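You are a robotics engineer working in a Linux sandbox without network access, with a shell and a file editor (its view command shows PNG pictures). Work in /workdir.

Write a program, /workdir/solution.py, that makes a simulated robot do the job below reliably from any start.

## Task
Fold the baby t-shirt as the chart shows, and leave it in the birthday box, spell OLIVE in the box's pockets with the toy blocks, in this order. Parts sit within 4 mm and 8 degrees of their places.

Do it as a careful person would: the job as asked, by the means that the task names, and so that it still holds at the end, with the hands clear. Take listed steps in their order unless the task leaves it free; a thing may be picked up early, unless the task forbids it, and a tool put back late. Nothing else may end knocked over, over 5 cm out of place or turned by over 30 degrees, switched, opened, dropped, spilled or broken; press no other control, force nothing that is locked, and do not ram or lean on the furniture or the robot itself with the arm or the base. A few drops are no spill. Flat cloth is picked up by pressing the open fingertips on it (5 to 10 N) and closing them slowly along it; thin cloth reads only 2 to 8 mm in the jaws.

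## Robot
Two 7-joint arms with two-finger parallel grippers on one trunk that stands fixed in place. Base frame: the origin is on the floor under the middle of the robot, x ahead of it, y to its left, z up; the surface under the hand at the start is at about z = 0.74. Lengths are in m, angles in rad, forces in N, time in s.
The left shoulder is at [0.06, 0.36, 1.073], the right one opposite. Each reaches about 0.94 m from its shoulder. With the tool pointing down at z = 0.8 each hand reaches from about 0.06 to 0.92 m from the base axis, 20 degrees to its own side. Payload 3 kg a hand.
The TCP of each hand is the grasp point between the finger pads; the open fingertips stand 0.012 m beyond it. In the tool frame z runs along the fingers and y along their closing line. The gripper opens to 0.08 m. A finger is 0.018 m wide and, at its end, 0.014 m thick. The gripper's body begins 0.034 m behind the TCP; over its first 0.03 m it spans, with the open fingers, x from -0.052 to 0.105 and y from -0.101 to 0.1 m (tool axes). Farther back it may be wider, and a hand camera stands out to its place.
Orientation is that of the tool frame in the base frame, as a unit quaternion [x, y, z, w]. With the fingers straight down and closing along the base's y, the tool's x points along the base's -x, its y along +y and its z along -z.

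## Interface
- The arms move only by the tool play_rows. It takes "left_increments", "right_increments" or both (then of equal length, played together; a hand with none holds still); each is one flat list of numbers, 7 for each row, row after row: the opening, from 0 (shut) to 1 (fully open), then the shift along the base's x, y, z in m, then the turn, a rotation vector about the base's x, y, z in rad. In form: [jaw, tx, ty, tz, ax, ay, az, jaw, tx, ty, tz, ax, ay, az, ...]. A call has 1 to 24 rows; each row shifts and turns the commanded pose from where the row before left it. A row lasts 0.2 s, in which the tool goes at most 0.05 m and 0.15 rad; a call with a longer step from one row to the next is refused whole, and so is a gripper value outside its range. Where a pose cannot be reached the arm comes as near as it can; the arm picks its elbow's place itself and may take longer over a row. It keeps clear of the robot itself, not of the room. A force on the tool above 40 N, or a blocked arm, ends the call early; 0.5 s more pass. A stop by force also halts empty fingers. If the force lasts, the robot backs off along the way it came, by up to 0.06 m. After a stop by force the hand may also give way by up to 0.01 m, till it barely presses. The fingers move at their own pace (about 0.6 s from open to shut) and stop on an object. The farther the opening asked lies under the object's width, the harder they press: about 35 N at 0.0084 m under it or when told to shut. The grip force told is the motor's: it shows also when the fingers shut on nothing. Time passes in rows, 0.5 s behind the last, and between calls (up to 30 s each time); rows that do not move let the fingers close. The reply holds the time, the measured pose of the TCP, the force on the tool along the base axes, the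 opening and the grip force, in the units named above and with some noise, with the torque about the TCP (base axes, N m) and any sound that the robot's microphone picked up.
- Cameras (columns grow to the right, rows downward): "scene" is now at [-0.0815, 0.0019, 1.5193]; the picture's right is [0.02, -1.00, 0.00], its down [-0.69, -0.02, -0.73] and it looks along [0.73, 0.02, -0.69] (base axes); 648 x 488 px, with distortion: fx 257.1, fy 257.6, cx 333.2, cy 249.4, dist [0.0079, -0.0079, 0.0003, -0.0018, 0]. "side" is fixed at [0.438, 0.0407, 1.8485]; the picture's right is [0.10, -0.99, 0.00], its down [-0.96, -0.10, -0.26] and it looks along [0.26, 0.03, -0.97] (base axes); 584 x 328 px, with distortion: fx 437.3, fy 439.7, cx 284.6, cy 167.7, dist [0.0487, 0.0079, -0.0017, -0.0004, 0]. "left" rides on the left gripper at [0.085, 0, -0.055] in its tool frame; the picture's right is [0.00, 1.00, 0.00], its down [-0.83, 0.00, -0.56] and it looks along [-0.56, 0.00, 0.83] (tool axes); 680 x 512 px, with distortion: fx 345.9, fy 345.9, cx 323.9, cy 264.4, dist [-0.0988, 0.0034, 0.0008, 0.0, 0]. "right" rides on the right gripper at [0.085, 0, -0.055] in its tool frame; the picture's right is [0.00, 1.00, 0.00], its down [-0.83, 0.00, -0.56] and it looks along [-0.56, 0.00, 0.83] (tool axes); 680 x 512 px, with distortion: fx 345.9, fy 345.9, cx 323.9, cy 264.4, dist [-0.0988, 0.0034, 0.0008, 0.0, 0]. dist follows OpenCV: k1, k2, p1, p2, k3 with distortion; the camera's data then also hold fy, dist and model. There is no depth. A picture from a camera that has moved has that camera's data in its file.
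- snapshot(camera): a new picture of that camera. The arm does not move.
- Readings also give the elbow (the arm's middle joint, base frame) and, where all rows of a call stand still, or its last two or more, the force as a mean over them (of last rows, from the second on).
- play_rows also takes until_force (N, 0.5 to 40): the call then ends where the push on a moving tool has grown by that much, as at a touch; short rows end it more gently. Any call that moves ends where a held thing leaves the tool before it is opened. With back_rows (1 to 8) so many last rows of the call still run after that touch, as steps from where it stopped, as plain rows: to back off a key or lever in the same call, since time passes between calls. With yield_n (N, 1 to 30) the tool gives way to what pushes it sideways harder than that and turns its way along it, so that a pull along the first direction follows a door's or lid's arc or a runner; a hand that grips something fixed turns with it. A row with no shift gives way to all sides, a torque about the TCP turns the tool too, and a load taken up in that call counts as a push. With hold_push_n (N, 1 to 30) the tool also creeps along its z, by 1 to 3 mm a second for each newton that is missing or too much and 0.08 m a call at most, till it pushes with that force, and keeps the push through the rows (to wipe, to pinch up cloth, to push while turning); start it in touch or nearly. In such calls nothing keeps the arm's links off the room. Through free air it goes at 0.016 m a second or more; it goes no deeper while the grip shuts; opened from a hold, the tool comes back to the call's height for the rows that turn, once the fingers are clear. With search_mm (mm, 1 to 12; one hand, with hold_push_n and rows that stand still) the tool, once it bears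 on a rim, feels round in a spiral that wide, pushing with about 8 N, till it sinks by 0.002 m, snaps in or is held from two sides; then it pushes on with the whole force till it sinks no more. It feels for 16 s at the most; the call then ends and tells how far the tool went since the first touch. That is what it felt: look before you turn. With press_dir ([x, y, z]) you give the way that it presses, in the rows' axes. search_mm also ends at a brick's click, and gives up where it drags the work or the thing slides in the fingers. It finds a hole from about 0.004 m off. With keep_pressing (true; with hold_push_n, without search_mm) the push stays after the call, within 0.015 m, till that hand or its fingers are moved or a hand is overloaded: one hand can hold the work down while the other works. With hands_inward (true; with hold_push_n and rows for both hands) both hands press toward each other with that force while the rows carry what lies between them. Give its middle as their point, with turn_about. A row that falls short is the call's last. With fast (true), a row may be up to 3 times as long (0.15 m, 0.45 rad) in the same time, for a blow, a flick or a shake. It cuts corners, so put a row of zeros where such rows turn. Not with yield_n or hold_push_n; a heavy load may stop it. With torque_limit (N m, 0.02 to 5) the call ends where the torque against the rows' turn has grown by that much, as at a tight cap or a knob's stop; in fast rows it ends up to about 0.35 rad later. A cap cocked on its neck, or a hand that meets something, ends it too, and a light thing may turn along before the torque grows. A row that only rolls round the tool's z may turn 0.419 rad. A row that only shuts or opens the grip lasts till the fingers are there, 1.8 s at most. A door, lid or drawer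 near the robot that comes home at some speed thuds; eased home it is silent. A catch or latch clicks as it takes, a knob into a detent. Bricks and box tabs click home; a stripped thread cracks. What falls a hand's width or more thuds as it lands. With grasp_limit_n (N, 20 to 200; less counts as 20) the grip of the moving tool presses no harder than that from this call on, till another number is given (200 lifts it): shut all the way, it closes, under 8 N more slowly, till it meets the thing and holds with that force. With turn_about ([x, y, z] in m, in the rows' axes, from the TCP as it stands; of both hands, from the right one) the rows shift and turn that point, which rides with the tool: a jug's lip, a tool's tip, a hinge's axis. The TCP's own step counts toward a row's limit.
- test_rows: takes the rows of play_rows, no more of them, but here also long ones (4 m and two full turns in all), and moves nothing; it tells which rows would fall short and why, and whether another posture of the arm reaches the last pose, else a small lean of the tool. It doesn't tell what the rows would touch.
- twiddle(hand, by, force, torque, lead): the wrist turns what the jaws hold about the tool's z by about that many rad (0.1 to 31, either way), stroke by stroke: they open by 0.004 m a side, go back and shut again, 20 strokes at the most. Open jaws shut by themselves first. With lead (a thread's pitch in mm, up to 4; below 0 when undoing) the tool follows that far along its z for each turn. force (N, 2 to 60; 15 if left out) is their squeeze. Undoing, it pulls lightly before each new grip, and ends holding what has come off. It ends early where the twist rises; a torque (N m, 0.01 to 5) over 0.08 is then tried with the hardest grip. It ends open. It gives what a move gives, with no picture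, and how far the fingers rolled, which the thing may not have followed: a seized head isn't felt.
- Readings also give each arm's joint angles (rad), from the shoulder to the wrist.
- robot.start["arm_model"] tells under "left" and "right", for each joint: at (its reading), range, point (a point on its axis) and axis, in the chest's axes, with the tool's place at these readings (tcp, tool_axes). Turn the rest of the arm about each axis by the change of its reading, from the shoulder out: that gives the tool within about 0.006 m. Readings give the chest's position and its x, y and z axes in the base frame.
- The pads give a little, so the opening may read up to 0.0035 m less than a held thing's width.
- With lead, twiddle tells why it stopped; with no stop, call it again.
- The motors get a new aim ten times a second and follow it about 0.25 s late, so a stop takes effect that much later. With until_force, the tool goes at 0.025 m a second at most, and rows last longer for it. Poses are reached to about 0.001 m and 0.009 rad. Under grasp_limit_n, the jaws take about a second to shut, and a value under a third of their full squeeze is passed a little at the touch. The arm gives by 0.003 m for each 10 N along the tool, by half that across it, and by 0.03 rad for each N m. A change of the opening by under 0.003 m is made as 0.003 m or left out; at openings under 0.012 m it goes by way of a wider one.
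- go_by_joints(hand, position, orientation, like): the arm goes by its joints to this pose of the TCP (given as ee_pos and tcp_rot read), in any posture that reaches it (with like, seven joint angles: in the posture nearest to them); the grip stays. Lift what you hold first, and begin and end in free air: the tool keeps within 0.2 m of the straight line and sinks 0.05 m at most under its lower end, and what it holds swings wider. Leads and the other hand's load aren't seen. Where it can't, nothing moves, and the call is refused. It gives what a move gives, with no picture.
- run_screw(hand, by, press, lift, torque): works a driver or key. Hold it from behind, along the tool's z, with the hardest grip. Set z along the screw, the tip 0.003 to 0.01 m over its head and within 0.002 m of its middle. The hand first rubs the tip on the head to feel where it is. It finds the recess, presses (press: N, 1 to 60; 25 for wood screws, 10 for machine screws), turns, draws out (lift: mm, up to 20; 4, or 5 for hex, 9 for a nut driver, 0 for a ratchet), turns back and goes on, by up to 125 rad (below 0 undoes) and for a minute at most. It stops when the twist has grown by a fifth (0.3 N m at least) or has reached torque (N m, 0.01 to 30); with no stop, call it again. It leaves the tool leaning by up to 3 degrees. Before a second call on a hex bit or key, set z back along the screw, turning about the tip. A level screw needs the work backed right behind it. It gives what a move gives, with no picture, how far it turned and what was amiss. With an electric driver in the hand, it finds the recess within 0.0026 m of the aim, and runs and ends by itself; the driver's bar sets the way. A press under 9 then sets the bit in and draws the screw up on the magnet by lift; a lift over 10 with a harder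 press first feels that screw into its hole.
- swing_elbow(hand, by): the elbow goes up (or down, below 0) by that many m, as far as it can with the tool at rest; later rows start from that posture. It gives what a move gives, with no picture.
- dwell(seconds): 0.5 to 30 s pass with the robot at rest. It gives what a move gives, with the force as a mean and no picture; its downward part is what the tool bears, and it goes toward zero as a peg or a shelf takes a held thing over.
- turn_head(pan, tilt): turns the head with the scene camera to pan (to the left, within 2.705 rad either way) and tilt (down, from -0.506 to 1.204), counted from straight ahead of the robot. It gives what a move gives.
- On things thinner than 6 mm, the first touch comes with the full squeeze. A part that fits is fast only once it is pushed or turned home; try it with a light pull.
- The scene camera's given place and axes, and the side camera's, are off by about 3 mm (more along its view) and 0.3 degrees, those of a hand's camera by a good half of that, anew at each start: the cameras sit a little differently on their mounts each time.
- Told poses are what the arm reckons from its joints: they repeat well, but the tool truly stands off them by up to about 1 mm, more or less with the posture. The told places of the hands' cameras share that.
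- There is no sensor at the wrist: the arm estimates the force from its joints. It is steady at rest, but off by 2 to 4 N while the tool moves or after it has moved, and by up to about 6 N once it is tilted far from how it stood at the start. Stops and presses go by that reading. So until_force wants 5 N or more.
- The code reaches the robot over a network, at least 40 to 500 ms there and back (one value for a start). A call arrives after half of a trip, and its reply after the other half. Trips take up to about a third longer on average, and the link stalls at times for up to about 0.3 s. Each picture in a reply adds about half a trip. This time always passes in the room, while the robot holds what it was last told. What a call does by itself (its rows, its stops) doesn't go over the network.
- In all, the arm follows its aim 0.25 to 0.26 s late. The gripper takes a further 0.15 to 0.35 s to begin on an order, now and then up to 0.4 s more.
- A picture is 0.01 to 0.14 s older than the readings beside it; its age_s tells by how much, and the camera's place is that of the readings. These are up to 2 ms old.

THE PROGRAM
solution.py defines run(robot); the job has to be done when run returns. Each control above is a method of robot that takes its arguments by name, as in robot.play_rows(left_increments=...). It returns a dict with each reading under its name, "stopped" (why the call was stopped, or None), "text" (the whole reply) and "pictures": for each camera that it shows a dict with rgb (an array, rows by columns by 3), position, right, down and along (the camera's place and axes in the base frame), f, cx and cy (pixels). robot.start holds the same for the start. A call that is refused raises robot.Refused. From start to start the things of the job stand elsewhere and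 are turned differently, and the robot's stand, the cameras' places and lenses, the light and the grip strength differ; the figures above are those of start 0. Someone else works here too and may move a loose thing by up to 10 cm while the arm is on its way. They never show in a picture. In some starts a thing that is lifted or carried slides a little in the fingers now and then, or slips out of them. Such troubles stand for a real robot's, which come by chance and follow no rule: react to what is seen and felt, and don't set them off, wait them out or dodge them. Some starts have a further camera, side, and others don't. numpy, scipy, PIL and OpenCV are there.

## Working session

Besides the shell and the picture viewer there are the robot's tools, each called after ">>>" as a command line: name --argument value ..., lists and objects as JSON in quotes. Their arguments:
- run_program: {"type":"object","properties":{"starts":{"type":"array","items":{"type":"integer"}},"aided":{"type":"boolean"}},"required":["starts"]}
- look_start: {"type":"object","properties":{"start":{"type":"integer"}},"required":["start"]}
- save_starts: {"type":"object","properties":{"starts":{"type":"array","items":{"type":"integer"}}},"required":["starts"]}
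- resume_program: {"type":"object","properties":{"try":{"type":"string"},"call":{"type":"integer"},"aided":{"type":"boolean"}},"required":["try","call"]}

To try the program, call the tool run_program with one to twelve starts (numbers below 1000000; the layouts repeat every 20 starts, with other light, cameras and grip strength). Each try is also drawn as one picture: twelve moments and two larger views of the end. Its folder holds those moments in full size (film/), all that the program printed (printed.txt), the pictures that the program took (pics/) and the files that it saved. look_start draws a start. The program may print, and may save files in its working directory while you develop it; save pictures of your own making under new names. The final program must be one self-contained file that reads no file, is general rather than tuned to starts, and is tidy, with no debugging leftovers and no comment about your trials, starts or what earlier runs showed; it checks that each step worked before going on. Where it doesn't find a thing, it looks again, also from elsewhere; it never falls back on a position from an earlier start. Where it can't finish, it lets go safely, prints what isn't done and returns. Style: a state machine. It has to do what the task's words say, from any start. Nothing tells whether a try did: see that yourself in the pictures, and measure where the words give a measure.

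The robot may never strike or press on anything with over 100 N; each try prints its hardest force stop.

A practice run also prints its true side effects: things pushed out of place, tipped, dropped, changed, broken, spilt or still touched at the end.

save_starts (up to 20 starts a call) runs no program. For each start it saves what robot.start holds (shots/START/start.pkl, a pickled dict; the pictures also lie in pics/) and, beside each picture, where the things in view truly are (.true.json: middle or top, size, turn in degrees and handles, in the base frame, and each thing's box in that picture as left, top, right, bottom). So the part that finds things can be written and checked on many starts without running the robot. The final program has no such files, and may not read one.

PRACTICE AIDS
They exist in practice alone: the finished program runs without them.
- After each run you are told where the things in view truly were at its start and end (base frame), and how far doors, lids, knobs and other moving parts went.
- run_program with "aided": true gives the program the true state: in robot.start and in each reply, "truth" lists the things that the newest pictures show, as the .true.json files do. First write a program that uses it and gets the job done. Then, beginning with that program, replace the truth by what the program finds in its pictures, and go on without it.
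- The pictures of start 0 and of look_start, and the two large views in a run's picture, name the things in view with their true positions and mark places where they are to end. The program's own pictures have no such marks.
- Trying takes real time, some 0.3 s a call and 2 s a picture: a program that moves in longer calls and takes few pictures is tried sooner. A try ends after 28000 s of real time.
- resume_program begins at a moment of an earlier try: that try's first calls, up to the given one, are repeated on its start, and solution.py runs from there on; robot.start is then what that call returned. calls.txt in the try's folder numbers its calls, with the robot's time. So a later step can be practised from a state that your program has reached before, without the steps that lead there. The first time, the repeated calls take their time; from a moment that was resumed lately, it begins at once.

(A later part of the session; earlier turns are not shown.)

```bash
cd /workdir && cat src/d_room.py src/dd_machine.py src/e_shirt.py
```

```text
# ---------------------------------------------------------------- where things are

class Room:
    """Keeps track of the table's edge, the heap and the box."""

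    def __init__(self, arms):
        self.arms = arms
        self.heap = self.edge = self.box = None
        self.read_scene(arms.robot.start["pictures"].get("scene") or arms.picture("scene"))
        for pan in (0.0, -0.4, 0.4):
            if self.heap is not None and self.edge and self.box:
                return
            self.look_round(pan)
        if self.heap is None or not self.edge or not self.box:
            raise Trouble("the shirt, the table or the box is not to be seen")

    def read_scene(self, picture):
        outline = shirt_outline(picture, (0.72, 0.0), 0.76, 0.003, (0.25, 0.7))
        if outline is not None:
            self.heap = middle_of(outline)
            self.edge = self.edge or table_edge(picture, self.heap[1])
        self.box = rough_box(picture) or self.box

    def look_round(self, pan):
        """Looks with the head's camera, with the hands out of its way."""
        self.arms.rise(HANDS, 0.9)
        self.arms.move({h: [pose((0.4, 0.55 * SIDE[h]), 1.0, 0)] for h in HANDS}, exact=False)
        self.arms.robot.turn_head(pan=pan, tilt=0.8)
        self.read_scene(self.arms.picture("scene"))

    def look_at_box(self, empty=range(5)):
        """Finds the box anew with the right hand's camera, and gives the picture."""
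        for attempt, z in enumerate((1.08, 1.18, 1.1)):
            if attempt == 2:
                self.look_round(-0.3)
            middle = self.box.world([BOX_MIDDLE, 0])
            self.arms.go("right", camera_pose(middle - (0.065, 0), z, 0, 16), jaw=1.0)
            picture = self.arms.picture("right")
            box = find_box(picture, middle, empty)
            print("    box", box and (box.origin, box.angle))
            if box:
                self.box = box
                return picture
        raise Trouble("the box is not to be seen")
# ---------------------------------------------------------------- the state machine

class Machine:
    """Runs states: each is a method that does one step and returns the next state, or None at the end."""

    MOST_STEPS, MOST_TROUBLES = 40, 8

    def __init__(self, arms, room):
        self.arms, self.room = arms, room
        self.visits = Counter()

    def recover(self, state):
        """Makes the hands safe after a state went wrong, and names the state to go on with."""
        self.arms.let_go()
        return state

    def run(self, state):
        troubles = 0
        while state:
            self.visits[state.__name__] += 1
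            if sum(self.visits.values()) > self.MOST_STEPS or troubles > self.MOST_TROUBLES:
                raise Trouble(f"too many tries; the last step was {state.__name__}")
            print(f"{self.arms.reading['time_s']:.0f} s: {state.__name__}")
            try:
                state = state()
            except Trouble as trouble:
                print("   ", trouble)
                troubles += 1
                state = self.recover(state)
# ---------------------------------------------------------------- folding the shirt

WIDTH, LENGTH = 0.15, 0.18
ON_CLOTH = 0.7565
FAR, NEAR = -1, 1
HALF_GRIP = 0.052


def side_by_side(frame, points, z, splay=0.0):
    """Poses at two points of a frame, for the left and the right hand, with the cameras outward."""
    places = dict(zip(HANDS, frame.world(points)))
    along = angle_of(places["left"] - places["right"])
    axis = wrapped(frame.angle, along, 90)
    axis = wrapped(axis, 90)
    return {h: pose(places[h], z, axis - 90 - 90 * SIDE[h], SIDE[h] * splay * heading(axis)) for h in HANDS}


class FoldShirt(Machine):
    LAY_OUT, SLEEVE_LINE, HEM_LINE = 0.28, 0.076, 0.071
    TIDY = "pps"
    WAY = "N"

    def __init__(self, arms, room):
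        super().__init__(arms)
        self.room = room
        self.middle = room.heap
        self.lane = room.heap[1] - 0.05
        self.axis = 100.0

    def rest(self, hand):
        return pose((0.53, self.lane + 0.34 * SIDE[hand]), 0.95, -90 * SIDE[hand])

    # -- looking

    def look(self, z, yaw=-90):
        """The shirt's outline, seen from above by the left hand's camera."""
        self.arms.rise(HANDS, 0.82)
        self.arms.move({"left": [camera_pose(self.middle - 0.09 * heading(yaw), 1.18, yaw, 12)],
                        "right": [self.rest("right")]}, jaw={"left": 1.0})
        self.picture = self.arms.picture("left")
        outline = shirt_outline(self.picture, self.middle, z)
        if outline is None:
            raise Trouble("the shirt is not in view")
        return outline

    def look_flat(self, template=SHIRT_EDGE):
        outline = self.look(0.744)
        guesses = [Frame(middle_of(outline) + turned([0.17, v], angle), angle)
                   for angle in (self.axis - 6, self.axis + 6) for v in (-0.03, 0.0, 0.03)]
        frame, share = fit_shirt(outline, self.room.edge, template, guesses)
        self.axis = frame.angle
        print("    flat", frame.origin, frame.angle, share)
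        return frame, frame.local(outline), share

    def look_band(self, z, trim=(0.02, 0.04)):
        outline = self.look(z, -90 if abs(self.axis - 90) < 45 else 0)
        frame = fit_band(outline, self.axis, trim)
        self.axis, self.middle = frame.angle, frame.origin
        points = frame.local(outline)
        print("    band", frame.origin, frame.angle, "length", np.ptp(points[:, 0]), "widths",
              np.array([reach_at(points, u, 1) + reach_at(points, u, -1)
                        for u in np.linspace(points[:, 0].max() - 0.04, points[:, 0].min() + 0.015, 6)]))
        return frame, points

    # -- handling cloth

    def come_down(self, poses, opening):
        above = {h: at_height(p, 0.85) for h, p in poses.items()}
        if len(poses) == 2:
            apart = unit(poses["left"][:2] - poses["right"][:2])
            room = max(0.0, 0.2 - np.linalg.norm(poses["left"][:2] - poses["right"][:2])) / 2
            for h in HANDS:
                above[h][:2] += SIDE[h] * room * apart
        paths = {h: [above[h], raised(poses[h], 0.02), poses[h]] if h in poses else [self.rest(h)] * 3 for h in HANDS}
        self.arms.move(paths, jaw={h: opening for h in poses}, exact=False)

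    def pinch(self, poses, opening=0.3):
        """Presses the open fingertips on the cloth, shuts them, and makes sure that they hold it."""
        self.come_down(poses, opening)
        self.arms.set_jaws(poses, opening, 0.0, hold_push_n=4)
        weak = [h for h in poses if self.arms.grip(h) < 12]
        if weak:
            self.arms.play({h: [[0, 0, 0, 0.003, 0, 0, 0], [self.arms.width(h) / FULL_OPENING + 0.08] + [0] * 6, [0] * 7]
                            for h in weak})
        print("    pinch", {h: (self.arms.pose(h), self.arms.width(h), self.arms.grip(h)) for h in poses})
        if any(self.arms.width(h) < 0.0008 for h in poses):
            raise Trouble("a pinch missed the cloth")

    def release(self, hands, wipe=(0, 0), opening=0.25):
        """Opens, brushes the cloth flat in the way of wipe, and rises."""
        self.arms.play({h: [[opening] + [0] * 6] + [[opening, *np.divide(wipe, 2), 0.002, 0, 0, 0]] * 2
                        + [[opening, 0, 0, dz, 0, 0, 0] for dz in (0.01, 0.03, 0.04)] for h in hands})

    def turn_over(self, goals, steps=8):
        """Carries the pinched edge through an arc to its goals, as one turns a page."""
        paths = {h: [] for h in goals}
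        for h, goal in goals.items():
            start = self.arms.pose(h)
            radius = np.linalg.norm(goal[:2] - start[:2]) / 2
            for part in np.arange(1, steps + 1) / steps:
                slack = 1 - 0.2 * np.sin(np.pi * part)
                p = start + part * (goal - start)
                p[:2] = (start[:2] + goal[:2] + (start[:2] - goal[:2]) * slack * np.cos(np.pi * part)) / 2
                paths[h].append(raised(p, radius * slack * np.sin(np.pi * part)))
        self.arms.move(paths, step=0.035, exact=False)

    def slide(self, path, opening, force=6):
        """Presses on the cloth at the first poses of a path and slides it through the others."""
        self.come_down(path[0], opening)
        self.arms.set_jaws(path[0], opening, opening, hold_push_n=force)
        self.arms.move({h: [at_height(poses[h], self.arms.pose(h)[2]) for poses in path[1:]] for h in path[0]},
                       step=0.025, hold_push_n=force)
        print("    slid", {h: self.arms.pose(h) for h in path[0]})
        self.arms.rise(path[0], 0.83)

    def fold_side(self, frame, points, side, lines):
        stations = np.array([-0.1, -0.322])
        reaches = np.array([reach_at(points, u, side) for u in stations]) - 0.008
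        while frame.world([stations[0], side * reaches[0]])[0] < self.room.edge + 0.008:
            reaches[0] -= 0.002
        print("    side", reaches, lines)
        self.pinch(side_by_side(frame, np.stack([stations, side * reaches], -1), ON_CLOTH))
        self.turn_over(side_by_side(frame, np.stack([stations, side * (2 * np.array(lines) - reaches)], -1), 0.766))
        self.release(HANDS, -side * 0.01 * frame.v)

    # -- states

    def spread(self):
        """Takes the heap by two corners, lets it hang, and draws it over the table's edge."""
        outline = self.look(0.748)
        self.room.edge = edge = table_edge(self.picture, self.middle[1]) or self.room.edge
        sleeve, hem = extreme(outline, (-1, 1)) + (0.003, -0.011), extreme(outline, (0.3, -1)) + (0.005, 0.018)
        self.pinch({"left": pose(sleeve, ON_CLOTH, -90, (0, 10)), "right": pose(hem, ON_CLOTH, 90, (0, -10))})
        out = self.LAY_OUT
        ways = {"left": [(0.04, 1.13), (-0.07, 1.1), (-0.07, 0.87), (0.02, 0.785), (out - 0.025, 0.775), (out, 0.762)],
                "right": [(0.04, 1.06), (-0.07, 1.03), (-0.07, 0.8), (-0.05, 0.785), (out - 0.085, 0.775), (out - 0.06, 0.762)]}
        paths = {h: [pose((edge + x, self.lane + 0.14 * SIDE[h]), z, -90 * SIDE[h]) for x, z in ways[h]] for h in HANDS}
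        lifted = {"left": pose(sleeve + (-0.03, 0.013), 0.9, -90), "right": pose(hem + (-0.08, -0.07), 0.9, 90)}
        self.arms.move({h: [lifted[h]] + paths[h][:2] for h in HANDS})
        self.arms.move({h: paths[h][2:] for h in HANDS})
        self.release(HANDS)
        self.middle = np.array([edge + 0.15, self.lane])
        return self.smooth

    def smooth(self):
        """Draws out the far corner of the hem if it lies curled."""
        frame, points, share = self.look_flat()
        reach = reach_at(points, -0.322, FAR)
        print("    far corner", np.array([reach_at(points, u, FAR) for u in (-0.2, -0.25, -0.29, -0.322)]))
        tries = self.visits["smooth"] - 1
        if reach > HEM_HALF - 0.007 or tries >= len(self.TIDY):
            self.fold_side(frame, points, FAR, (self.SLEEVE_LINE, self.HEM_LINE))
            return self.draw_in
        at = lambda u, v, z: pose(frame.world([u, FAR * v]), z, frame.angle)
        if self.TIDY[tries] == "p":
            self.pinch({"right": at(-0.325, reach - 0.005, ON_CLOTH)})
            self.arms.go("right", at(-0.325, reach, 0.79), at(-0.328, HEM_HALF + 0.005, 0.78), at(-0.328, HEM_HALF + 0.01, 0.763))
            self.release(["right"], FAR * 0.015 * frame.v)
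        elif self.TIDY[tries] == "d":
            self.slide([{"right": at(-0.322, v, 0.762)} for v in (reach - 0.002, HEM_HALF + 0.012)], 0.0, force=5)
        else:
            anchor = pose(frame.world([-0.2, 0.02]), 0.756, frame.angle - 180, 8 * frame.u)
            self.come_down({"left": anchor, "right": at(-0.322, 0.05, 0.7585)}, 0.1)
            self.arms.set_jaws(["left"], 0.1, 0.1, hold_push_n=6, keep_pressing=True)
            self.arms.go("right", at(-0.322, 0.15, 0.7585), step=0.02, exact=False)
        return self.smooth

    def draw_in(self):
        """Slides the shirt onto the table until its near sleeve can be taken."""
        frame, points, share = self.look_flat(SHIRT_EDGE[SHIRT_EDGE[:, 1] > -0.055])
        folds = np.array([reach_at(points, u, FAR) for u in (-0.05, -0.1, -0.15, -0.2, -0.26, -0.32)])
        print("    far fold", folds)
        sleeve = frame.world([-0.1, NEAR * 0.195])
        if sleeve[0] > self.room.edge + 0.0:
            lines = np.clip(WIDTH + 0.003 - folds[[1, 5]], 0.066, 0.088) - (0, 0.004)
            self.fold_side(frame, points, NEAR, lines)
            self.middle, self.axis = frame.world([-0.17, 0]), frame.angle
            return self.turn_strip
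        goal = Frame((self.room.edge + 0.208, frame.origin[1]), 92)
        spots = [[u, FAR * (reach_at(points, u, FAR) - 0.018)] for u in (-0.08, -0.27)]
        self.slide([side_by_side(frame.toward(goal, part), spots, 0.763) for part in (0, 0.5, 1)], 0.1)
        self.middle, self.axis = goal.world([-0.17, 0.04]), goal.angle
        return self.draw_in

    def turn_strip(self):
        """Turns the folded strip so that the two hands can take its hem side by side."""
        frame, points = self.look_band(0.748)
        if self.WAY[0] == "N":
            goal = Frame((self.room.edge + 0.125, self.lane + 0.01), 165)
        else:
            goal = Frame((self.room.edge + 0.18, self.lane), 22)
        if abs(frame.angle - goal.angle) < 15:
            return self.fold_hem(frame, points)
        spots = [[0.095, 0], [-0.125, 0]]
        self.slide([side_by_side(frame.toward(goal, part), spots, 0.764) for part in np.linspace(0, 1, 7)], 0.9, force=5)
        self.middle, self.axis = goal.origin, goal.angle
        return self.turn_strip

    def fold_hem(self, frame, points):
        across = HALF_GRIP * np.sign(frame.v[1]) * np.array([1, -1])
        hems = np.array([end_at(points, v, -1) for v in across]) + 0.009
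        collar = points[:, 0].max()
        self.pinch(side_by_side(frame, np.stack([hems, across], -1), 0.758, 8))
        draw = 0.045 if self.WAY[0] == "N" else 0.07
        frame = Frame(frame.world([-draw, 0]), frame.angle)
        self.arms.move({h: [p] for h, p in side_by_side(frame, np.stack([hems, across], -1), 0.768, 8).items()}, step=0.025)
        self.turn_over(side_by_side(frame, [[collar - self.HEM_GAP, v] for v in across], 0.772, 8), steps=10)
        self.release(HANDS, 0.012 * frame.u)
        self.middle = frame.world([collar - LENGTH / 2, 0])
        return self.turn_into_box

    HEM_GAP = 0.045
    FOLD_INSET, FOLD_OPENING, END_LEAN = 0.012, 0.45, 15

    def turn_into_box(self):
        """Lifts the packet by its fold and lays it, face up, into the box."""
        frame, points = self.look_band(0.755, (0.02, 0.05))
        if self.WAY == "R" and abs(frame.angle - 180) > 35:
            goal = Frame((self.room.edge + 0.12, self.lane - 0.04), 175)
            self.slide([{"right": pose(frame.toward(goal, part).origin, 0.772, frame.toward(goal, part).angle)}
                        for part in np.linspace(0, 1, 9)], 0.95, force=6)
            self.middle, self.axis = goal.origin, goal.angle
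            return self.turn_into_box
        box = self.room.look_at_box()
        one = self.WAY[-1] == "1"
        across = HALF_GRIP * np.sign(frame.v[1]) * np.array([1, -1]) * (not one)
        fold = np.mean([end_at(points, v, -1) for v in across]) + self.FOLD_INSET
        hang = points[:, 0].max() - fold

        def at(place, u, z, lean=0.0):
            if one:
                yaw = wrapped(place.angle, 90) - 90
                return {"right": pose(place.world([u, 0]), z, yaw, lean * place.u)}
            poses = side_by_side(place, [[u, v] for v in across], z, 10)
            return {h: p + [0, 0, 0, 0, *(lean * place.u)] for h, p in poses.items()}

        self.pinch(at(frame, fold, 0.76), self.FOLD_OPENING)
        bed = Frame(box.world([BOX_FRONT + 0.034 + 0.02 * one, (BOX_SIDE - 0.084) * (not one)]), box.angle + 180)
        path = [at(frame, fold + hang * 0.8 * (1 - np.cos(t)), 0.76 + 0.85 * hang * np.sin(t)) for t in (0.4, 0.8, 1.2)]
        path.append(at(frame, fold + hang * 0.7, 0.975))
        hands = list(path[0])
        self.arms.move({h: [poses[h] for poses in path] for h in hands}, step=0.035)
        print("    up", {h: (self.arms.width(h), self.arms.grip(h)) for h in hands})
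        self.arms.picture("scene")
        over = Frame(frame.world([fold + hang * 0.7, 0]), frame.angle)
        touch = Frame(bed.world([-0.15, 0]), bed.angle)
        path = [at(over.toward(touch, part), 0, 0.975, 25 * part) for part in (0.25, 0.5, 0.75)] + [at(touch, 0, 0.96, 25)]
        self.arms.move({h: [poses[h] for poses in path] for h in hands}, step=0.03)
        self.arms.picture("scene")
        path = [at(touch, u, z, 25 + (self.END_LEAN - 25) * u / 0.15)
                for u, z in ((0, 0.925), (0.02, 0.89), (0.06, 0.845), (0.105, 0.8), (0.14, 0.775), (0.15, 0.768))]
        self.arms.move({h: [poses[h] for poses in path] for h in hands}, step=0.025, exact=False)
        print("    laid", {h: (self.arms.pose(h), self.arms.width(h), self.arms.grip(h)) for h in hands})
        self.release(hands, opening=0.28)
        self.middle = bed.world([-0.08, 0])
        return self.check

    def check(self):
        self.arms.move({"left": [self.rest("left")],
                        "right": [camera_pose(self.middle, 1.1, 90, 20)]}, jaw=1.0)
        outline = shirt_outline(self.arms.picture("right"), self.middle, 0.758)
        print("    final", cv2.minAreaRect(outline.astype(np.float32)), area_of(outline))
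        return None
```

```bash
cd /workdir && cat src/c_box_vision.py src/cc_block_vision.py src/f_blocks.py
```

```text
# ---------------------------------------------------------------- seeing the box

# The box's frame has its origin in the middle pocket; u points from the box's front to its back.
BOX_MIDDLE, BOX_FRONT, BOX_BACK, BOX_SIDE = -0.116, -0.267, 0.035, 0.126
BOX_FLOOR, RIM, POCKET_FLOOR = 0.744, 0.772, 0.762
POCKETS = np.array([[0.0, 0.096 - 0.048 * k] for k in range(5)])
POCKET = 0.033


def square(side, count=8):
    """Points on a square's sides, clear of its corners."""
    line = np.stack([np.full(count, side / 2), np.linspace(-0.012, 0.012, count)], -1)
    return np.concatenate([turned(line, a) for a in (0, 90, 180, 270)])


def pink_places(picture, near, half, pixel):
    view = TopView(picture, RIM, near, half, pixel, blur=0.7)
    pink = (view.r - view.g > 0.035) & (view.r - view.g < 0.17) & (view.b - view.g > -0.012) & (view.r > view.b)
    count, labels, stats, _ = cv2.connectedComponentsWithStats(closed(pink, 5).astype(np.uint8))
    long_ones = [k for k in range(1, count) if stats[k, 2:4].max() * pixel > 0.09]
    return view.places[np.isin(labels, long_ones) & pink]


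def fit_pockets(picture, guess, which, shift, pixel):
    """The box's frame from the rims of some pockets, and how clearly they showed."""
    view = TopView(picture, RIM, guess.origin, 0.15, pixel)
    gap = 2 * pixel
    points = np.concatenate([POCKETS[k] + square(POCKET + side * gap) for side in (1, -1) for k in which])
    weights = np.repeat([2, -2], len(points) // 2) / len(points)
    green = np.where(view.seen, view.image[..., 1], np.median(view.image[..., 1]))
    return view.best_frame(np.log(green + 10), points, weights, guess, shift, 2.0)


def find_box(picture, near, empty=range(5)):
    """The box's frame, in a picture taken from above it; or None."""
    pink = pink_places(picture, near, 0.28, 0.001)
    if len(pink) < 500:
        return None
    angle = wrapped(cv2.minAreaRect(pink.astype(np.float32))[2], 0, 90)
    low, high = np.percentile(turned(pink, -angle), (0.5, 99.5), axis=0)
    if abs(high[1] - low[1] - 2 * BOX_SIDE - 0.008) > 0.015:
        return None
    frame = Frame(turned([low[0] - BOX_FRONT + 0.004, (low[1] + high[1]) / 2], angle), angle)
    if not len(empty):
        return frame
    frame, clearness = fit_pockets(picture, frame, empty, 0.008, 0.001)
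    return frame if clearness > 0.08 else None




def rough_box(picture):
    """The box's frame to within a few centimetres, from afar; or None."""
    pink = pink_places(picture, (0.73, -0.1), (0.22, 0.65), 0.003)
    if len(pink) < 30:
        return None
    pink = pink[np.abs(pink[:, 1] - np.median(pink[:, 1])) < 2.2 * BOX_SIDE]
    return Frame((pink[:, 0].min() - BOX_FRONT + 0.02, (pink[:, 1].min() + pink[:, 1].max()) / 2), 0)
# ---------------------------------------------------------------- seeing the blocks

NAME = "OLIVE"
HUES = {"O": 0, "L": 23, "I": 118, "V": 217, "E": 277}
LEAST_SATURATION = {"O": 0.36, "L": 0.38, "I": 0.2, "V": 0.3, "E": 0.18}
BLOCK = 0.032
ON_TABLE, IN_POCKET = TABLE + BLOCK, POCKET_FLOOR + BLOCK
UP = np.array([0.0, 0.0, 1.0])

Block = namedtuple("Block", "frame top letter_up likeness")


def grid(count):
    """A square of points a millimetre apart."""
    line = (np.arange(count) - (count - 1) / 2) * 0.001
    return np.stack(np.meshgrid(line, line, indexing="ij"), -1)


def face_pattern(mark):
    """The white on a block's face: its border, and a letter that stands along u or the dot of the other faces."""
    u, v = np.moveaxis(grid(128), -1, 0) * 250
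    tall = np.abs(u) < 9.5
    marks = {"O": (np.hypot(u, v) < 8.2) & (np.hypot(u / 5.2, v / 4.2) > 1),
             "L": tall & (np.abs(v) < 7.2) & ((v > 2.8) | (u < -6.2)),
             "I": tall & (np.abs(v) < 2.3),
             "V": tall & (np.abs(np.abs(v) - 0.36 * (u + 9.4)) < 2.1),
             "E": tall & (np.abs(v) < 7.4) & ((v > 3.1) | (np.abs(u) > 6.1) | (np.abs(u) < 1.5)),
             ".": np.hypot(u, v) < 4.5}
    white = marks[mark] + 0.7 * (np.maximum(np.abs(u), np.abs(v)) > 13.6)
    return cv2.resize(cv2.GaussianBlur(white.astype(np.float32), (0, 0), 2.5), (32, 32), interpolation=cv2.INTER_AREA)


PATTERNS = {mark: face_pattern(mark) for mark in NAME + "."}


def face_colours(picture, middle, u, v, slack=0):
    return colours_at(picture, np.asarray(middle) + grid(32 + 2 * slack) @ np.array([u, v]))


def top_face(frame, top):
    return [*frame.origin, top], [*frame.u, 0], [*frame.v, 0]


def side_face(frame, top):
    """The side of a block that faces along its frame's u."""
    return [*frame.world([BLOCK / 2, 0]), top - BLOCK / 2], UP, [*-frame.v, 0]


def match_face(picture, face, letter, slack):
    """Searches a face's plane for the letter or a dot; gives likeness, whether it is the letter, turn and offset."""
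    white = face_colours(picture, *face, slack).min(-1)
    matches = []
    for mark, quarters in [(letter, k) for k in range(4)] + [(".", 0)]:
        scores = cv2.matchTemplate(white, np.rot90(PATTERNS[mark], quarters).copy(), cv2.TM_CCOEFF_NORMED)
        cell = np.unravel_index(np.argmax(scores), scores.shape)
        matches.append((float(scores[cell]), mark == letter, 90 * quarters, (np.array(cell) - slack) * 0.001))
    return max(matches, key=lambda match: match[0])


def match_top(picture, frame, top, letter, slack):
    likeness, lettered, turn, offset = match_face(picture, top_face(frame, top), letter, slack)
    return Block(Frame(frame.world(offset), wrapped(frame.angle + turn)), top, lettered, likeness)


def along_sight(picture, point, z):
    """Where the line of sight through a point meets a height."""
    camera = np.asarray(picture["position"])
    return (camera + (point - camera) * (camera[2] - z) / (camera[2] - point[2]))[:2]


def match_side(picture, place, outward, top, letter, slack):
    """A block from its side near a place. This finds one that shows its bare underside too."""
    middle, u, v = face = side_face(Frame(place - BLOCK / 2 * heading(outward), outward), top)
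    likeness, _, _, offset = match_face(picture, face, letter, slack)
    place = along_sight(picture, middle + offset @ np.array([u, v]), middle[2])
    return Block(Frame(place - BLOCK / 2 * heading(outward), outward), top, False, likeness)


def refine_top(picture, block, letter):
    pattern = PATTERNS[letter if block.letter_up else "."]

    def frame_of(x):
        return Frame(block.frame.origin + 0.001 * x[:2], block.frame.angle + 3 * x[2])

    def unlikeness(x):
        white = face_colours(picture, *top_face(frame_of(x), block.top)).min(-1)
        return -cv2.matchTemplate(white, pattern, cv2.TM_CCOEFF_NORMED).item()

    best = minimize(unlikeness, np.zeros(3), method="Nelder-Mead",
                    options={"initial_simplex": np.eye(4, 3), "xatol": 0.05, "fatol": 1e-3})
    return match_top(picture, frame_of(best.x), block.top, letter, 0)


def refine_side(picture, block, letter):
    place = block.frame.world([BLOCK / 2, 0])
    return likeliest([match_side(picture, place, block.frame.angle + turn, block.top, letter, 3) for turn in range(-9, 10)])[0]


def likeliest(blocks, count=1):
    return sorted(blocks, key=lambda block: -block.likeness)[:count]


def hue_and_saturation(colours):
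    hsv = cv2.cvtColor((colours / 255).astype(np.float32), cv2.COLOR_RGB2HSV)
    return hsv[..., 0], hsv[..., 1] * np.minimum(1, hsv[..., 2] / 0.2)


def colour_peaks(view, letter, count=5):
    """The places that stand out the most in a letter's colour."""
    hue, saturation = hue_and_saturation(view.image)
    layer = (saturation * np.exp(-(wrapped(hue - HUES[letter]) / 22) ** 2)).astype(np.float32)
    layer = cv2.GaussianBlur(layer, (0, 0), 0.009 / view.pixel) - cv2.GaussianBlur(layer, (0, 0), 0.025 / view.pixel)
    peaks = (layer == cv2.dilate(layer, np.ones((15, 15)))) & (layer > 0.015) & view.seen
    return view.places[peaks][np.argsort(-layer[peaks])[:count]]


def ground_colour(picture, face):
    """Hue and saturation of a face's ground, against the white of its mark: light and shade drop out."""
    black = 0.8 * np.percentile(picture["rgb"][::4, ::4].reshape(-1, 3), 0.5, axis=0)
    colours, out = np.maximum(face_colours(picture, *face) - black, 1), np.abs(grid(32)).max(-1)
    inner = colours[out < 0.009]
    white = inner[np.argsort(inner.min(-1))[-25:]].mean(0)
    ground = np.median(colours[np.abs(out - 0.011) < 0.001], axis=0)
    return [x.item() for x in hue_and_saturation(200 * ground[None, None] / white)]


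def has_colour(picture, face, letter):
    hue, saturation = ground_colour(picture, face)
    return saturation > LEAST_SATURATION[letter] and min(NAME, key=lambda n: abs(wrapped(hue - HUES[n]))) == letter


def over_box(box, place, margin=0.0):
    u, v = box.local(place)
    return BOX_FRONT - margin < u < BOX_BACK + margin and abs(v) < BOX_SIDE + margin


def find_block(picture, letter, near, half, box):
    """The block of a letter, on the table or anywhere in the box; or None."""
    def plausible(block):
        return block.likeness > 0.5 and over_box(box, block.frame.origin, 0.005) == (block.top > ON_TABLE)

    found = []
    for peak in colour_peaks(TopView(picture, ON_TABLE, near, half, 0.002), letter):
        peak, tops, sides = np.append(peak, ON_TABLE), [], []
        heights = [ON_TABLE, *(IN_POCKET + 0.005 * np.arange(-3, 4))] if over_box(box, peak[:2], 0.06) else [ON_TABLE]
        facing = angle_of(np.asarray(picture["position"]) - peak)
        for top in heights:
            tops += [match_top(picture, Frame(along_sight(picture, peak, top), angle), top, letter, 22)
                     for angle in range(0, 90, 10)]
            sides += [match_side(picture, along_sight(picture, peak, top - BLOCK / 2), facing + angle, top, letter, 14)
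                      for angle in range(-50, 51, 10)]
        tops = [refine_top(picture, b, letter) for b in likeliest(filter(plausible, tops), 3)]
        sides = [refine_side(picture, b, letter) for b in likeliest(filter(plausible, sides), 2)]
        found += [b for b in tops if has_colour(picture, top_face(b.frame, b.top), letter)]
        found += [b for b in sides if has_colour(picture, side_face(b.frame, b.top), letter)]
    return max((b for b in found if b.likeness > 0.68), key=trust, default=None)


def trust(block):
    """A letter on top says more than a dot, which four faces have."""
    return block.likeness + 0.15 * block.letter_up


def shows_letter(picture, block, letter, outward):
    """Whether the letter is on the side of a tipped block that faces this way."""
    likeness, lettered = match_face(picture, side_face(Frame(block.frame.origin, outward), block.top), letter, 4)[:2]
    return lettered and likeness > 0.5
# ---------------------------------------------------------------- spelling the name

BELOW_TOP, HOVER, CARRY = 0.005, 0.08, 0.84
UPRIGHT_REACH, FARTHEST, WRIST_RANGE = 0.783, 0.872, 140
BLOCK_OPENING = 0.56
BLOCK_EDGE = along_polygon(BLOCK / 2 * np.array([[1, 1], [1, -1], [-1, -1], [-1, 1], [1, 1]]))
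BOX_EDGE = along_polygon(np.array([[BOX_BACK, BOX_SIDE], [BOX_BACK, -BOX_SIDE], [BOX_FRONT, -BOX_SIDE],
                                   [BOX_FRONT, BOX_SIDE], [BOX_BACK, BOX_SIDE]]))

Grasp = namedtuple("Grasp", "hand pose opening")


def distance_from(hand, place):
    return np.linalg.norm(place[:2] - SHOULDER[hand][:2])


def wrist_twist(hand, place, yaw):
    return abs(yaw - easy_yaw(hand, place))


class SpellName(Machine):
    """The left hand brings each block to the middle of the table; the right hand sets it into its pocket."""

    MOST_STEPS, MOST_TROUBLES = 110, 14

    def __init__(self, arms, room):
        super().__init__(arms, room)
        self.blocks = {}
        self.seated = set()
        self.letter = NAME[0]
        self.first_look = room.heap[1] + 0.27
        self.extra = np.zeros((0, 2))

    def rest(self, hand):
        return pose((0.5, min(0.42 * SIDE[hand], self.room.box.origin[1] - 0.1) if hand == "right" else 0.42), 0.98, 0)

    def pocket(self, letter):
        return self.room.box.world(POCKETS[NAME.index(letter)])

    # -- planning

    def obstacles(self, letter):
        """Points on the edges of all that stands as high as the fingertips when they take this block."""
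        tips = self.blocks[letter].top - BELOW_TOP - 0.014
        edges = [b.frame.world(BLOCK_EDGE) for n, b in self.blocks.items() if n != letter and b.top > tips]
        return np.concatenate(edges + [self.room.box.world(BOX_EDGE) if RIM > tips else np.full((1, 2), 9.0), self.extra])

    def clearance(self, letter, grasp):
        """The gap between the things around and the open fingers, or the body of a leaning hand."""
        u, v = Frame(grasp.pose[:2], grasp.pose[3]).local(self.obstacles(letter)).T
        gap = np.maximum(np.abs(u) - 0.012, np.abs(v) - grasp.opening * FULL_OPENING / 2 - 0.018).min()
        if np.linalg.norm(grasp.pose[4:]) > 15:
            gap = min(gap, np.maximum(np.abs(u - 0.075) - 0.055, np.abs(v) - 0.105).min())
        return gap

    def upright_grasp(self, letter, hand, angle):
        """The grasp from straight above, turned by an angle from the block's letter."""
        block = self.blocks[letter]
        yaw = wrapped(block.frame.angle + angle, easy_yaw(hand, block.frame.origin))
        return Grasp(hand, pose(block.frame.origin, block.top - BELOW_TOP, yaw), BLOCK_OPENING)

    def far_grasp(self, letter, hand):
        """The grasp with the arm stretched out; the jaws turn the block square as they shut."""
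        frame = self.blocks[letter].frame
        back = SHOULDER[hand][:2] - frame.origin
        short = np.clip(np.linalg.norm(back) - FARTHEST, 0.0, 0.016)
        yaw = wrapped(angle_of(back), easy_yaw(hand, frame.origin))
        width = BLOCK * np.abs(heading(yaw - frame.angle)).sum()
        place = frame.origin + short * unit(back)
        return Grasp(hand, in_reach(hand, pose(place, ON_TABLE - 0.007, yaw)), (width + 0.014) / FULL_OPENING)

    def best_grasp(self, letter, turn=0.0):
        """The grasp with room for the fingers, and for the wrist to turn the block by so much."""
        block = self.blocks[letter]
        hand = min(HANDS, key=lambda h: distance_from(h, block.frame.origin))
        if distance_from(hand, block.frame.origin) > UPRIGHT_REACH and block.top == ON_TABLE:
            return self.far_grasp(letter, hand)

        def worth(grasp):
            twist = max(wrist_twist(hand, grasp.pose, grasp.pose[3]), wrist_twist(hand, self.middle(), grasp.pose[3] + turn))
            return min(self.clearance(letter, grasp), 0.008) - twist * 2e-5 - 0.1 * (twist > WRIST_RANGE)

        return max((self.upright_grasp(letter, hand, angle) for angle in (0, 90, 180, 270)), key=worth)

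    def ready(self, letter):
        """Whether the right hand can take this block as its pocket needs it."""
        block, grasp = self.blocks[letter], self.upright_grasp(letter, "right", 90)
        return (block.letter_up and block.top == ON_TABLE and distance_from("right", grasp.pose) < UPRIGHT_REACH
                and wrist_twist("right", grasp.pose, grasp.pose[3]) < WRIST_RANGE and self.clearance(letter, grasp) > 0)

    def middle(self):
        return np.array([self.room.edge + 0.14, 0.0])

    def free_spot(self, letter, room):
        """A place that both hands reach, with so much room around it or else the most."""
        spots = [self.middle() + (x, y) for x in np.arange(-0.05, 0.1, 0.01) for y in np.arange(-0.2, 0.2, 0.01)]
        spots = np.array([spot for spot in spots if not over_box(self.room.box, spot)
                          and max(distance_from(h, spot) for h in HANDS) < UPRIGHT_REACH - 0.015])
        taken = [b.frame.world(BLOCK_EDGE) for n, b in self.blocks.items() if n != letter]
        gaps = cKDTree(np.concatenate(taken + [self.room.box.world(BOX_EDGE), self.extra])).query(spots)[0]
        return spots[np.argmax(np.minimum(gaps, room) - 0.1 * np.linalg.norm(spots - self.middle(), axis=1))]

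    # -- looking

    def visit(self, hand, goal, jaw=None):
        """Takes a hand to a pose, and the other one out of its way."""
        self.arms.rise(HANDS, CARRY)
        other = HANDS[hand == "left"]
        if np.linalg.norm(self.arms.pose(other)[:2] - goal[:2]) < 0.3:
            self.arms.go(other, self.rest(other), exact=False)
        self.arms.move({hand: [goal], other: [self.rest(other)]}, jaw={hand: jaw})

    def note(self, letter, block):
        if letter in "OI":
            before = self.blocks[letter].frame.angle if letter in self.blocks else self.room.box.angle
            block.frame.angle = wrapped(block.frame.angle, before, 180)
        self.blocks[letter] = block
        print("    saw", letter, block.frame.origin, block.frame.angle, block[1:])

    def look_closely(self, grasp):
        """Looks at the block from above its grasp, and tells whether it lies as was thought."""
        before = self.blocks[self.letter]
        self.visit(grasp.hand, raised(grasp.pose, HOVER), jaw=1.0)
        block = find_block(self.arms.picture(grasp.hand), self.letter, before.frame.origin, 0.13, self.room.box)
        if block is None:
            raise Trouble(f"the {self.letter} is no longer where it was")
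        self.note(self.letter, block)
        turn = wrapped(block.frame.angle - before.frame.angle, 0, 360 if block.letter_up else 90)
        return (np.linalg.norm(block.frame.origin - before.frame.origin) < 0.015 and abs(turn) < 15
                and block.letter_up == before.letter_up)

    def sits_in_pocket(self, picture, letter, slack):
        guess = Frame(self.pocket(letter), self.room.box.angle)
        block = refine_top(picture, match_top(picture, guess, IN_POCKET, letter, 10), letter)
        turn = wrapped(block.frame.angle - guess.angle, 0, 180 if letter in "OI" else 360)
        print("    seat", letter, (block.frame.origin - guess.origin) * 1000, turn, block[1:])
        if not (block.letter_up and block.likeness > 0.72 and abs(turn) < 5
                and np.linalg.norm(block.frame.origin - guess.origin) < slack):
            return False
        self.blocks[letter] = block
        return True

    # -- handling blocks

    def holds_block(self, hand):
        return self.arms.grip(hand) > 5 and 0.024 < self.arms.width(hand) < 0.048

    def take(self, grasp):
        """Grasps the block and lifts it; gives the pose at which it was grasped."""
        hand = grasp.hand
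        self.arms.go(hand, raised(grasp.pose, 0.022), jaw=grasp.opening, step=0.02)
        if self.arms.go(hand, grasp.pose, until_force=12):
            raise Trouble("the fingers came down on something")
        self.arms.set_jaws([hand], 0.0)
        held = self.arms.pose(hand)
        print("    took", (held - grasp.pose) * [1000, 1000, 1000, 1, 1, 1], held[3:], self.arms.width(hand), self.arms.grip(hand))
        if not self.holds_block(hand):
            raise Trouble("the jaws did not shut on a block")
        self.arms.go(hand, at_height(held, max(CARRY, held[2] + 0.05)))
        return held

    def set_down(self, hand, goal):
        self.arms.go(hand, at_height(goal, self.arms.pose(hand)[2]), raised(goal, 0.016))
        if not self.holds_block(hand):
            raise Slipped("the block has left the jaws")
        self.arms.go(hand, raised(goal, -0.003), until_force=6)
        print("    down", self.arms.pose(hand) - goal)
        self.arms.set_jaws([hand], self.arms.width(hand) / FULL_OPENING + 0.2)
        self.arms.rise([hand], CARRY)

    def shift_block(self, turn, room):
        """Carries the block to a free spot and turns it on the way."""
        letter, grasp = self.letter, self.best_grasp(self.letter, turn)
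        block, leaning = self.blocks[letter], grasp.pose[4:].any()
        spot = self.free_spot(letter, 0.14 if leaning else room)
        held = self.take(grasp)
        if leaning:
            turn = wrapped(held[3] - block.frame.angle, 0, 90)
        z = held[2] - (block.top - ON_TABLE)
        self.set_down(grasp.hand, pose(spot, z, held[3] + (0 if leaning else turn), held[4:]))
        self.blocks[letter] = block._replace(frame=Frame(spot, block.frame.angle + turn), top=ON_TABLE)

    def letter_side(self, hand):
        """The way that a tipped block's letter faces; if no side shows it, any side will do."""
        frame = self.blocks[self.letter].frame
        sides = [wrapped(frame.angle + 90 * k, 180) for k in range(4)]
        for first in (0, 2):
            yaw = min((wrapped(sides[first] + 180 + aside, easy_yaw(hand, frame.origin)) for aside in (20, 45, 70)),
                      key=lambda y: max(wrist_twist(hand, frame.origin, y), 125) + 0.01 * abs(wrapped(y - frame.angle - 45, 0, 90)))
            self.visit(hand, pose(frame.origin - 0.025 * heading(yaw), 0.83, yaw), jaw=1.0)
            picture = self.arms.picture(hand)
            for side in sides[first:first + 2]:
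                if shows_letter(picture, self.blocks[self.letter], self.letter, side):
                    return side
        return min(sides, key=lambda side: abs(side - 180))

    def recover(self, state):
        for hand in filter(self.holds_block, HANDS):
            try:
                self.arms.rise([hand], CARRY)
                self.set_down(hand, pose(self.free_spot(self.letter, 0.07), ON_TABLE - BELOW_TOP, self.arms.pose(hand)[3]))
            except Trouble as trouble:
                print("   ", trouble)
        self.arms.let_go()
        return self.survey

    # -- states

    def survey(self):
        """Finds the box, the blocks that sit in their pockets, and the other blocks."""
        def unsure(letter):
            return letter not in self.seated and (letter not in self.blocks or self.blocks[letter].likeness < 0.78)

        self.visit("right", camera_pose(self.room.box.world([BOX_MIDDLE - 0.065, 0]), 1.08, 0, 16), jaw=1.0)
        picture = self.room.look_at_box([k for k, n in enumerate(NAME) if n not in self.seated])
        self.blocks = {}
        self.seated = {n for n in NAME if self.sits_in_pocket(picture, n, 0.006 if n in self.seated else 0.003)}
        looks = [("left", 0.64, self.first_look, 0), ("right", 0.64, 0.0, 0), ("left", 0.66, 0.55, 0),
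                 ("right", 0.66, -0.6, 0), ("left", 0.75, 0.3, -90), ("right", 0.75, -0.3, 90), None]
        for look in looks:
            for letter in filter(unsure, NAME):
                block = find_block(picture, letter, (0.75, picture["position"][1]), (0.24, 0.34), self.room.box)
                if block and (letter not in self.blocks or block.likeness > self.blocks[letter].likeness):
                    self.note(letter, block)
            if look is None or not any(map(unsure, NAME)):
                break
            hand, x, y, yaw = look
            self.visit(hand, camera_pose((x, y), 1.1, yaw, 12), jaw=1.0)
            picture = self.arms.picture(hand)
        return self.choose if set(self.blocks) - self.seated else None

    def choose(self):
        """Picks the next letter, or first a block that is in its way."""
        loose = [n for n in NAME if n in self.blocks and n not in self.seated]
        if not loose:
            return self.survey
        strays = [n for n in loose if self.blocks[n].top > ON_TABLE]
        others = sorted((n for n in loose[1:] if not self.ready(n)),
                        key=lambda n: np.linalg.norm(self.blocks[n].frame.origin - self.blocks[loose[0]].frame.origin))
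        free = [n for n in loose[:1] + others if self.ready(n) or self.clearance(n, self.best_grasp(n)) > 0]
        self.letter = (strays + free + loose)[0]
        print("    letter", self.letter)
        block = self.blocks[self.letter]
        if self.ready(self.letter):
            return self.insert
        at_hand = block.top == ON_TABLE and np.linalg.norm(block.frame.origin - self.middle()) < 0.16
        return self.roll if at_hand and not block.letter_up else self.fetch

    def fetch(self):
        """Brings the block to the middle of the table, with its letter upright."""
        def turn():
            block = self.blocks[self.letter]
            return wrapped(self.room.box.angle - block.frame.angle, 0, 360 if block.letter_up else 90)

        if self.look_closely(self.best_grasp(self.letter, turn())):
            self.shift_block(turn(), 0.08)
        return self.choose

    def roll(self):
        """Turns a tipped block's letter toward the robot, and then up."""
        hand = self.best_grasp(self.letter).hand
        if not self.look_closely(self.best_grasp(self.letter)):
            return self.choose
        self.shift_block(180 - self.letter_side(hand), 0.14)
        hand = self.best_grasp(self.letter).hand
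        if not self.look_closely(self.upright_grasp(self.letter, hand, 90 * round((180 - self.blocks[self.letter].frame.angle) / 90))):
            return self.choose
        block = self.blocks[self.letter]
        yaw = wrapped(block.frame.angle, 180, 90) - 360 * (hand == "left")
        grasp = Grasp(hand, pose(block.frame.origin + 0.006 * heading(yaw), 0.763, yaw, 45 * heading(yaw)), BLOCK_OPENING)
        self.arms.go(hand, raised(grasp.pose, 0.06))
        self.take(grasp)
        self.set_down(hand, pose(block.frame.origin, 0.77, yaw, -24 * heading(yaw)))
        return self.survey

    def insert(self):
        """Sets the block into its pocket, and looks whether it sits there."""
        letter, arms = self.letter, self.arms
        if not self.look_closely(self.upright_grasp(letter, "right", 90)):
            return self.choose
        held = self.take(self.upright_grasp(letter, "right", 90))
        in_hand = Frame(held[:2], held[3]).local(self.blocks[letter].frame.origin)[0]
        above_foot = held[2] - TABLE
        yaw = self.room.box.angle + 90
        arms.go("right", pose(self.pocket(letter) + 0.02 * heading(yaw), 0.85, yaw))
        first = NAME.index(letter)
        empty = [k for k in range(first, min(first + 2, len(NAME))) if NAME[k] not in self.seated]
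        box, clearness = fit_pockets(arms.picture("right"), self.room.box, empty, 0.008, 0.0004)
        print("    pockets", box.origin, box.angle, clearness)
        if clearness < 0.1:
            raise Trouble("the pocket is not where it was")
        self.room.box, yaw = box, box.angle + 90
        goal = pose(self.pocket(letter) - in_hand * heading(yaw), RIM + above_foot, yaw)
        lean = in_reach("right", raised(goal, POCKET_FLOOR - RIM))[4:]
        goal = pose(goal[:2] + above_foot * np.radians(lean), goal[2], yaw, lean)
        arms.go("right", at_height(goal, 0.84), raised(goal, 0.009), step=0.02)
        print("    over", (arms.pose("right") - goal) * [1000, 1000, 1000, 1, 1, 1], lean)
        arms.go("right", raised(goal, 0.005))
        print("    over", (arms.pose("right") - goal) * [1000, 1000, 1000, 1, 1, 1])
        arms.go("right", raised(goal, POCKET_FLOOR - RIM), until_force=6)
        print("    touch", (arms.pose("right") - goal) * [1000, 1000, 1000, 1, 1, 1])
        if arms.pose("right")[2] > goal[2] - 0.005:
            arms.set_jaws(["right"], 0.0, 0.0, hold_push_n=8, search_mm=4)
            print("    felt", (arms.pose("right") - goal) * [1000, 1000, 1000, 1, 1, 1], arms.reading["text"][:300])
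        if arms.pose("right")[2] > goal[2] - 0.003:
            raise Trouble("the block does not go into its pocket")
        arms.set_jaws(["right"], 0.52)
        arms.go("right", at_height(arms.pose("right"), 0.82), pose(self.pocket(letter), 0.87, yaw))
        if not self.sits_in_pocket(arms.picture("right"), letter, 0.003):
            raise Trouble("the block does not sit in its pocket")
        self.seated.add(letter)
        return self.choose
```

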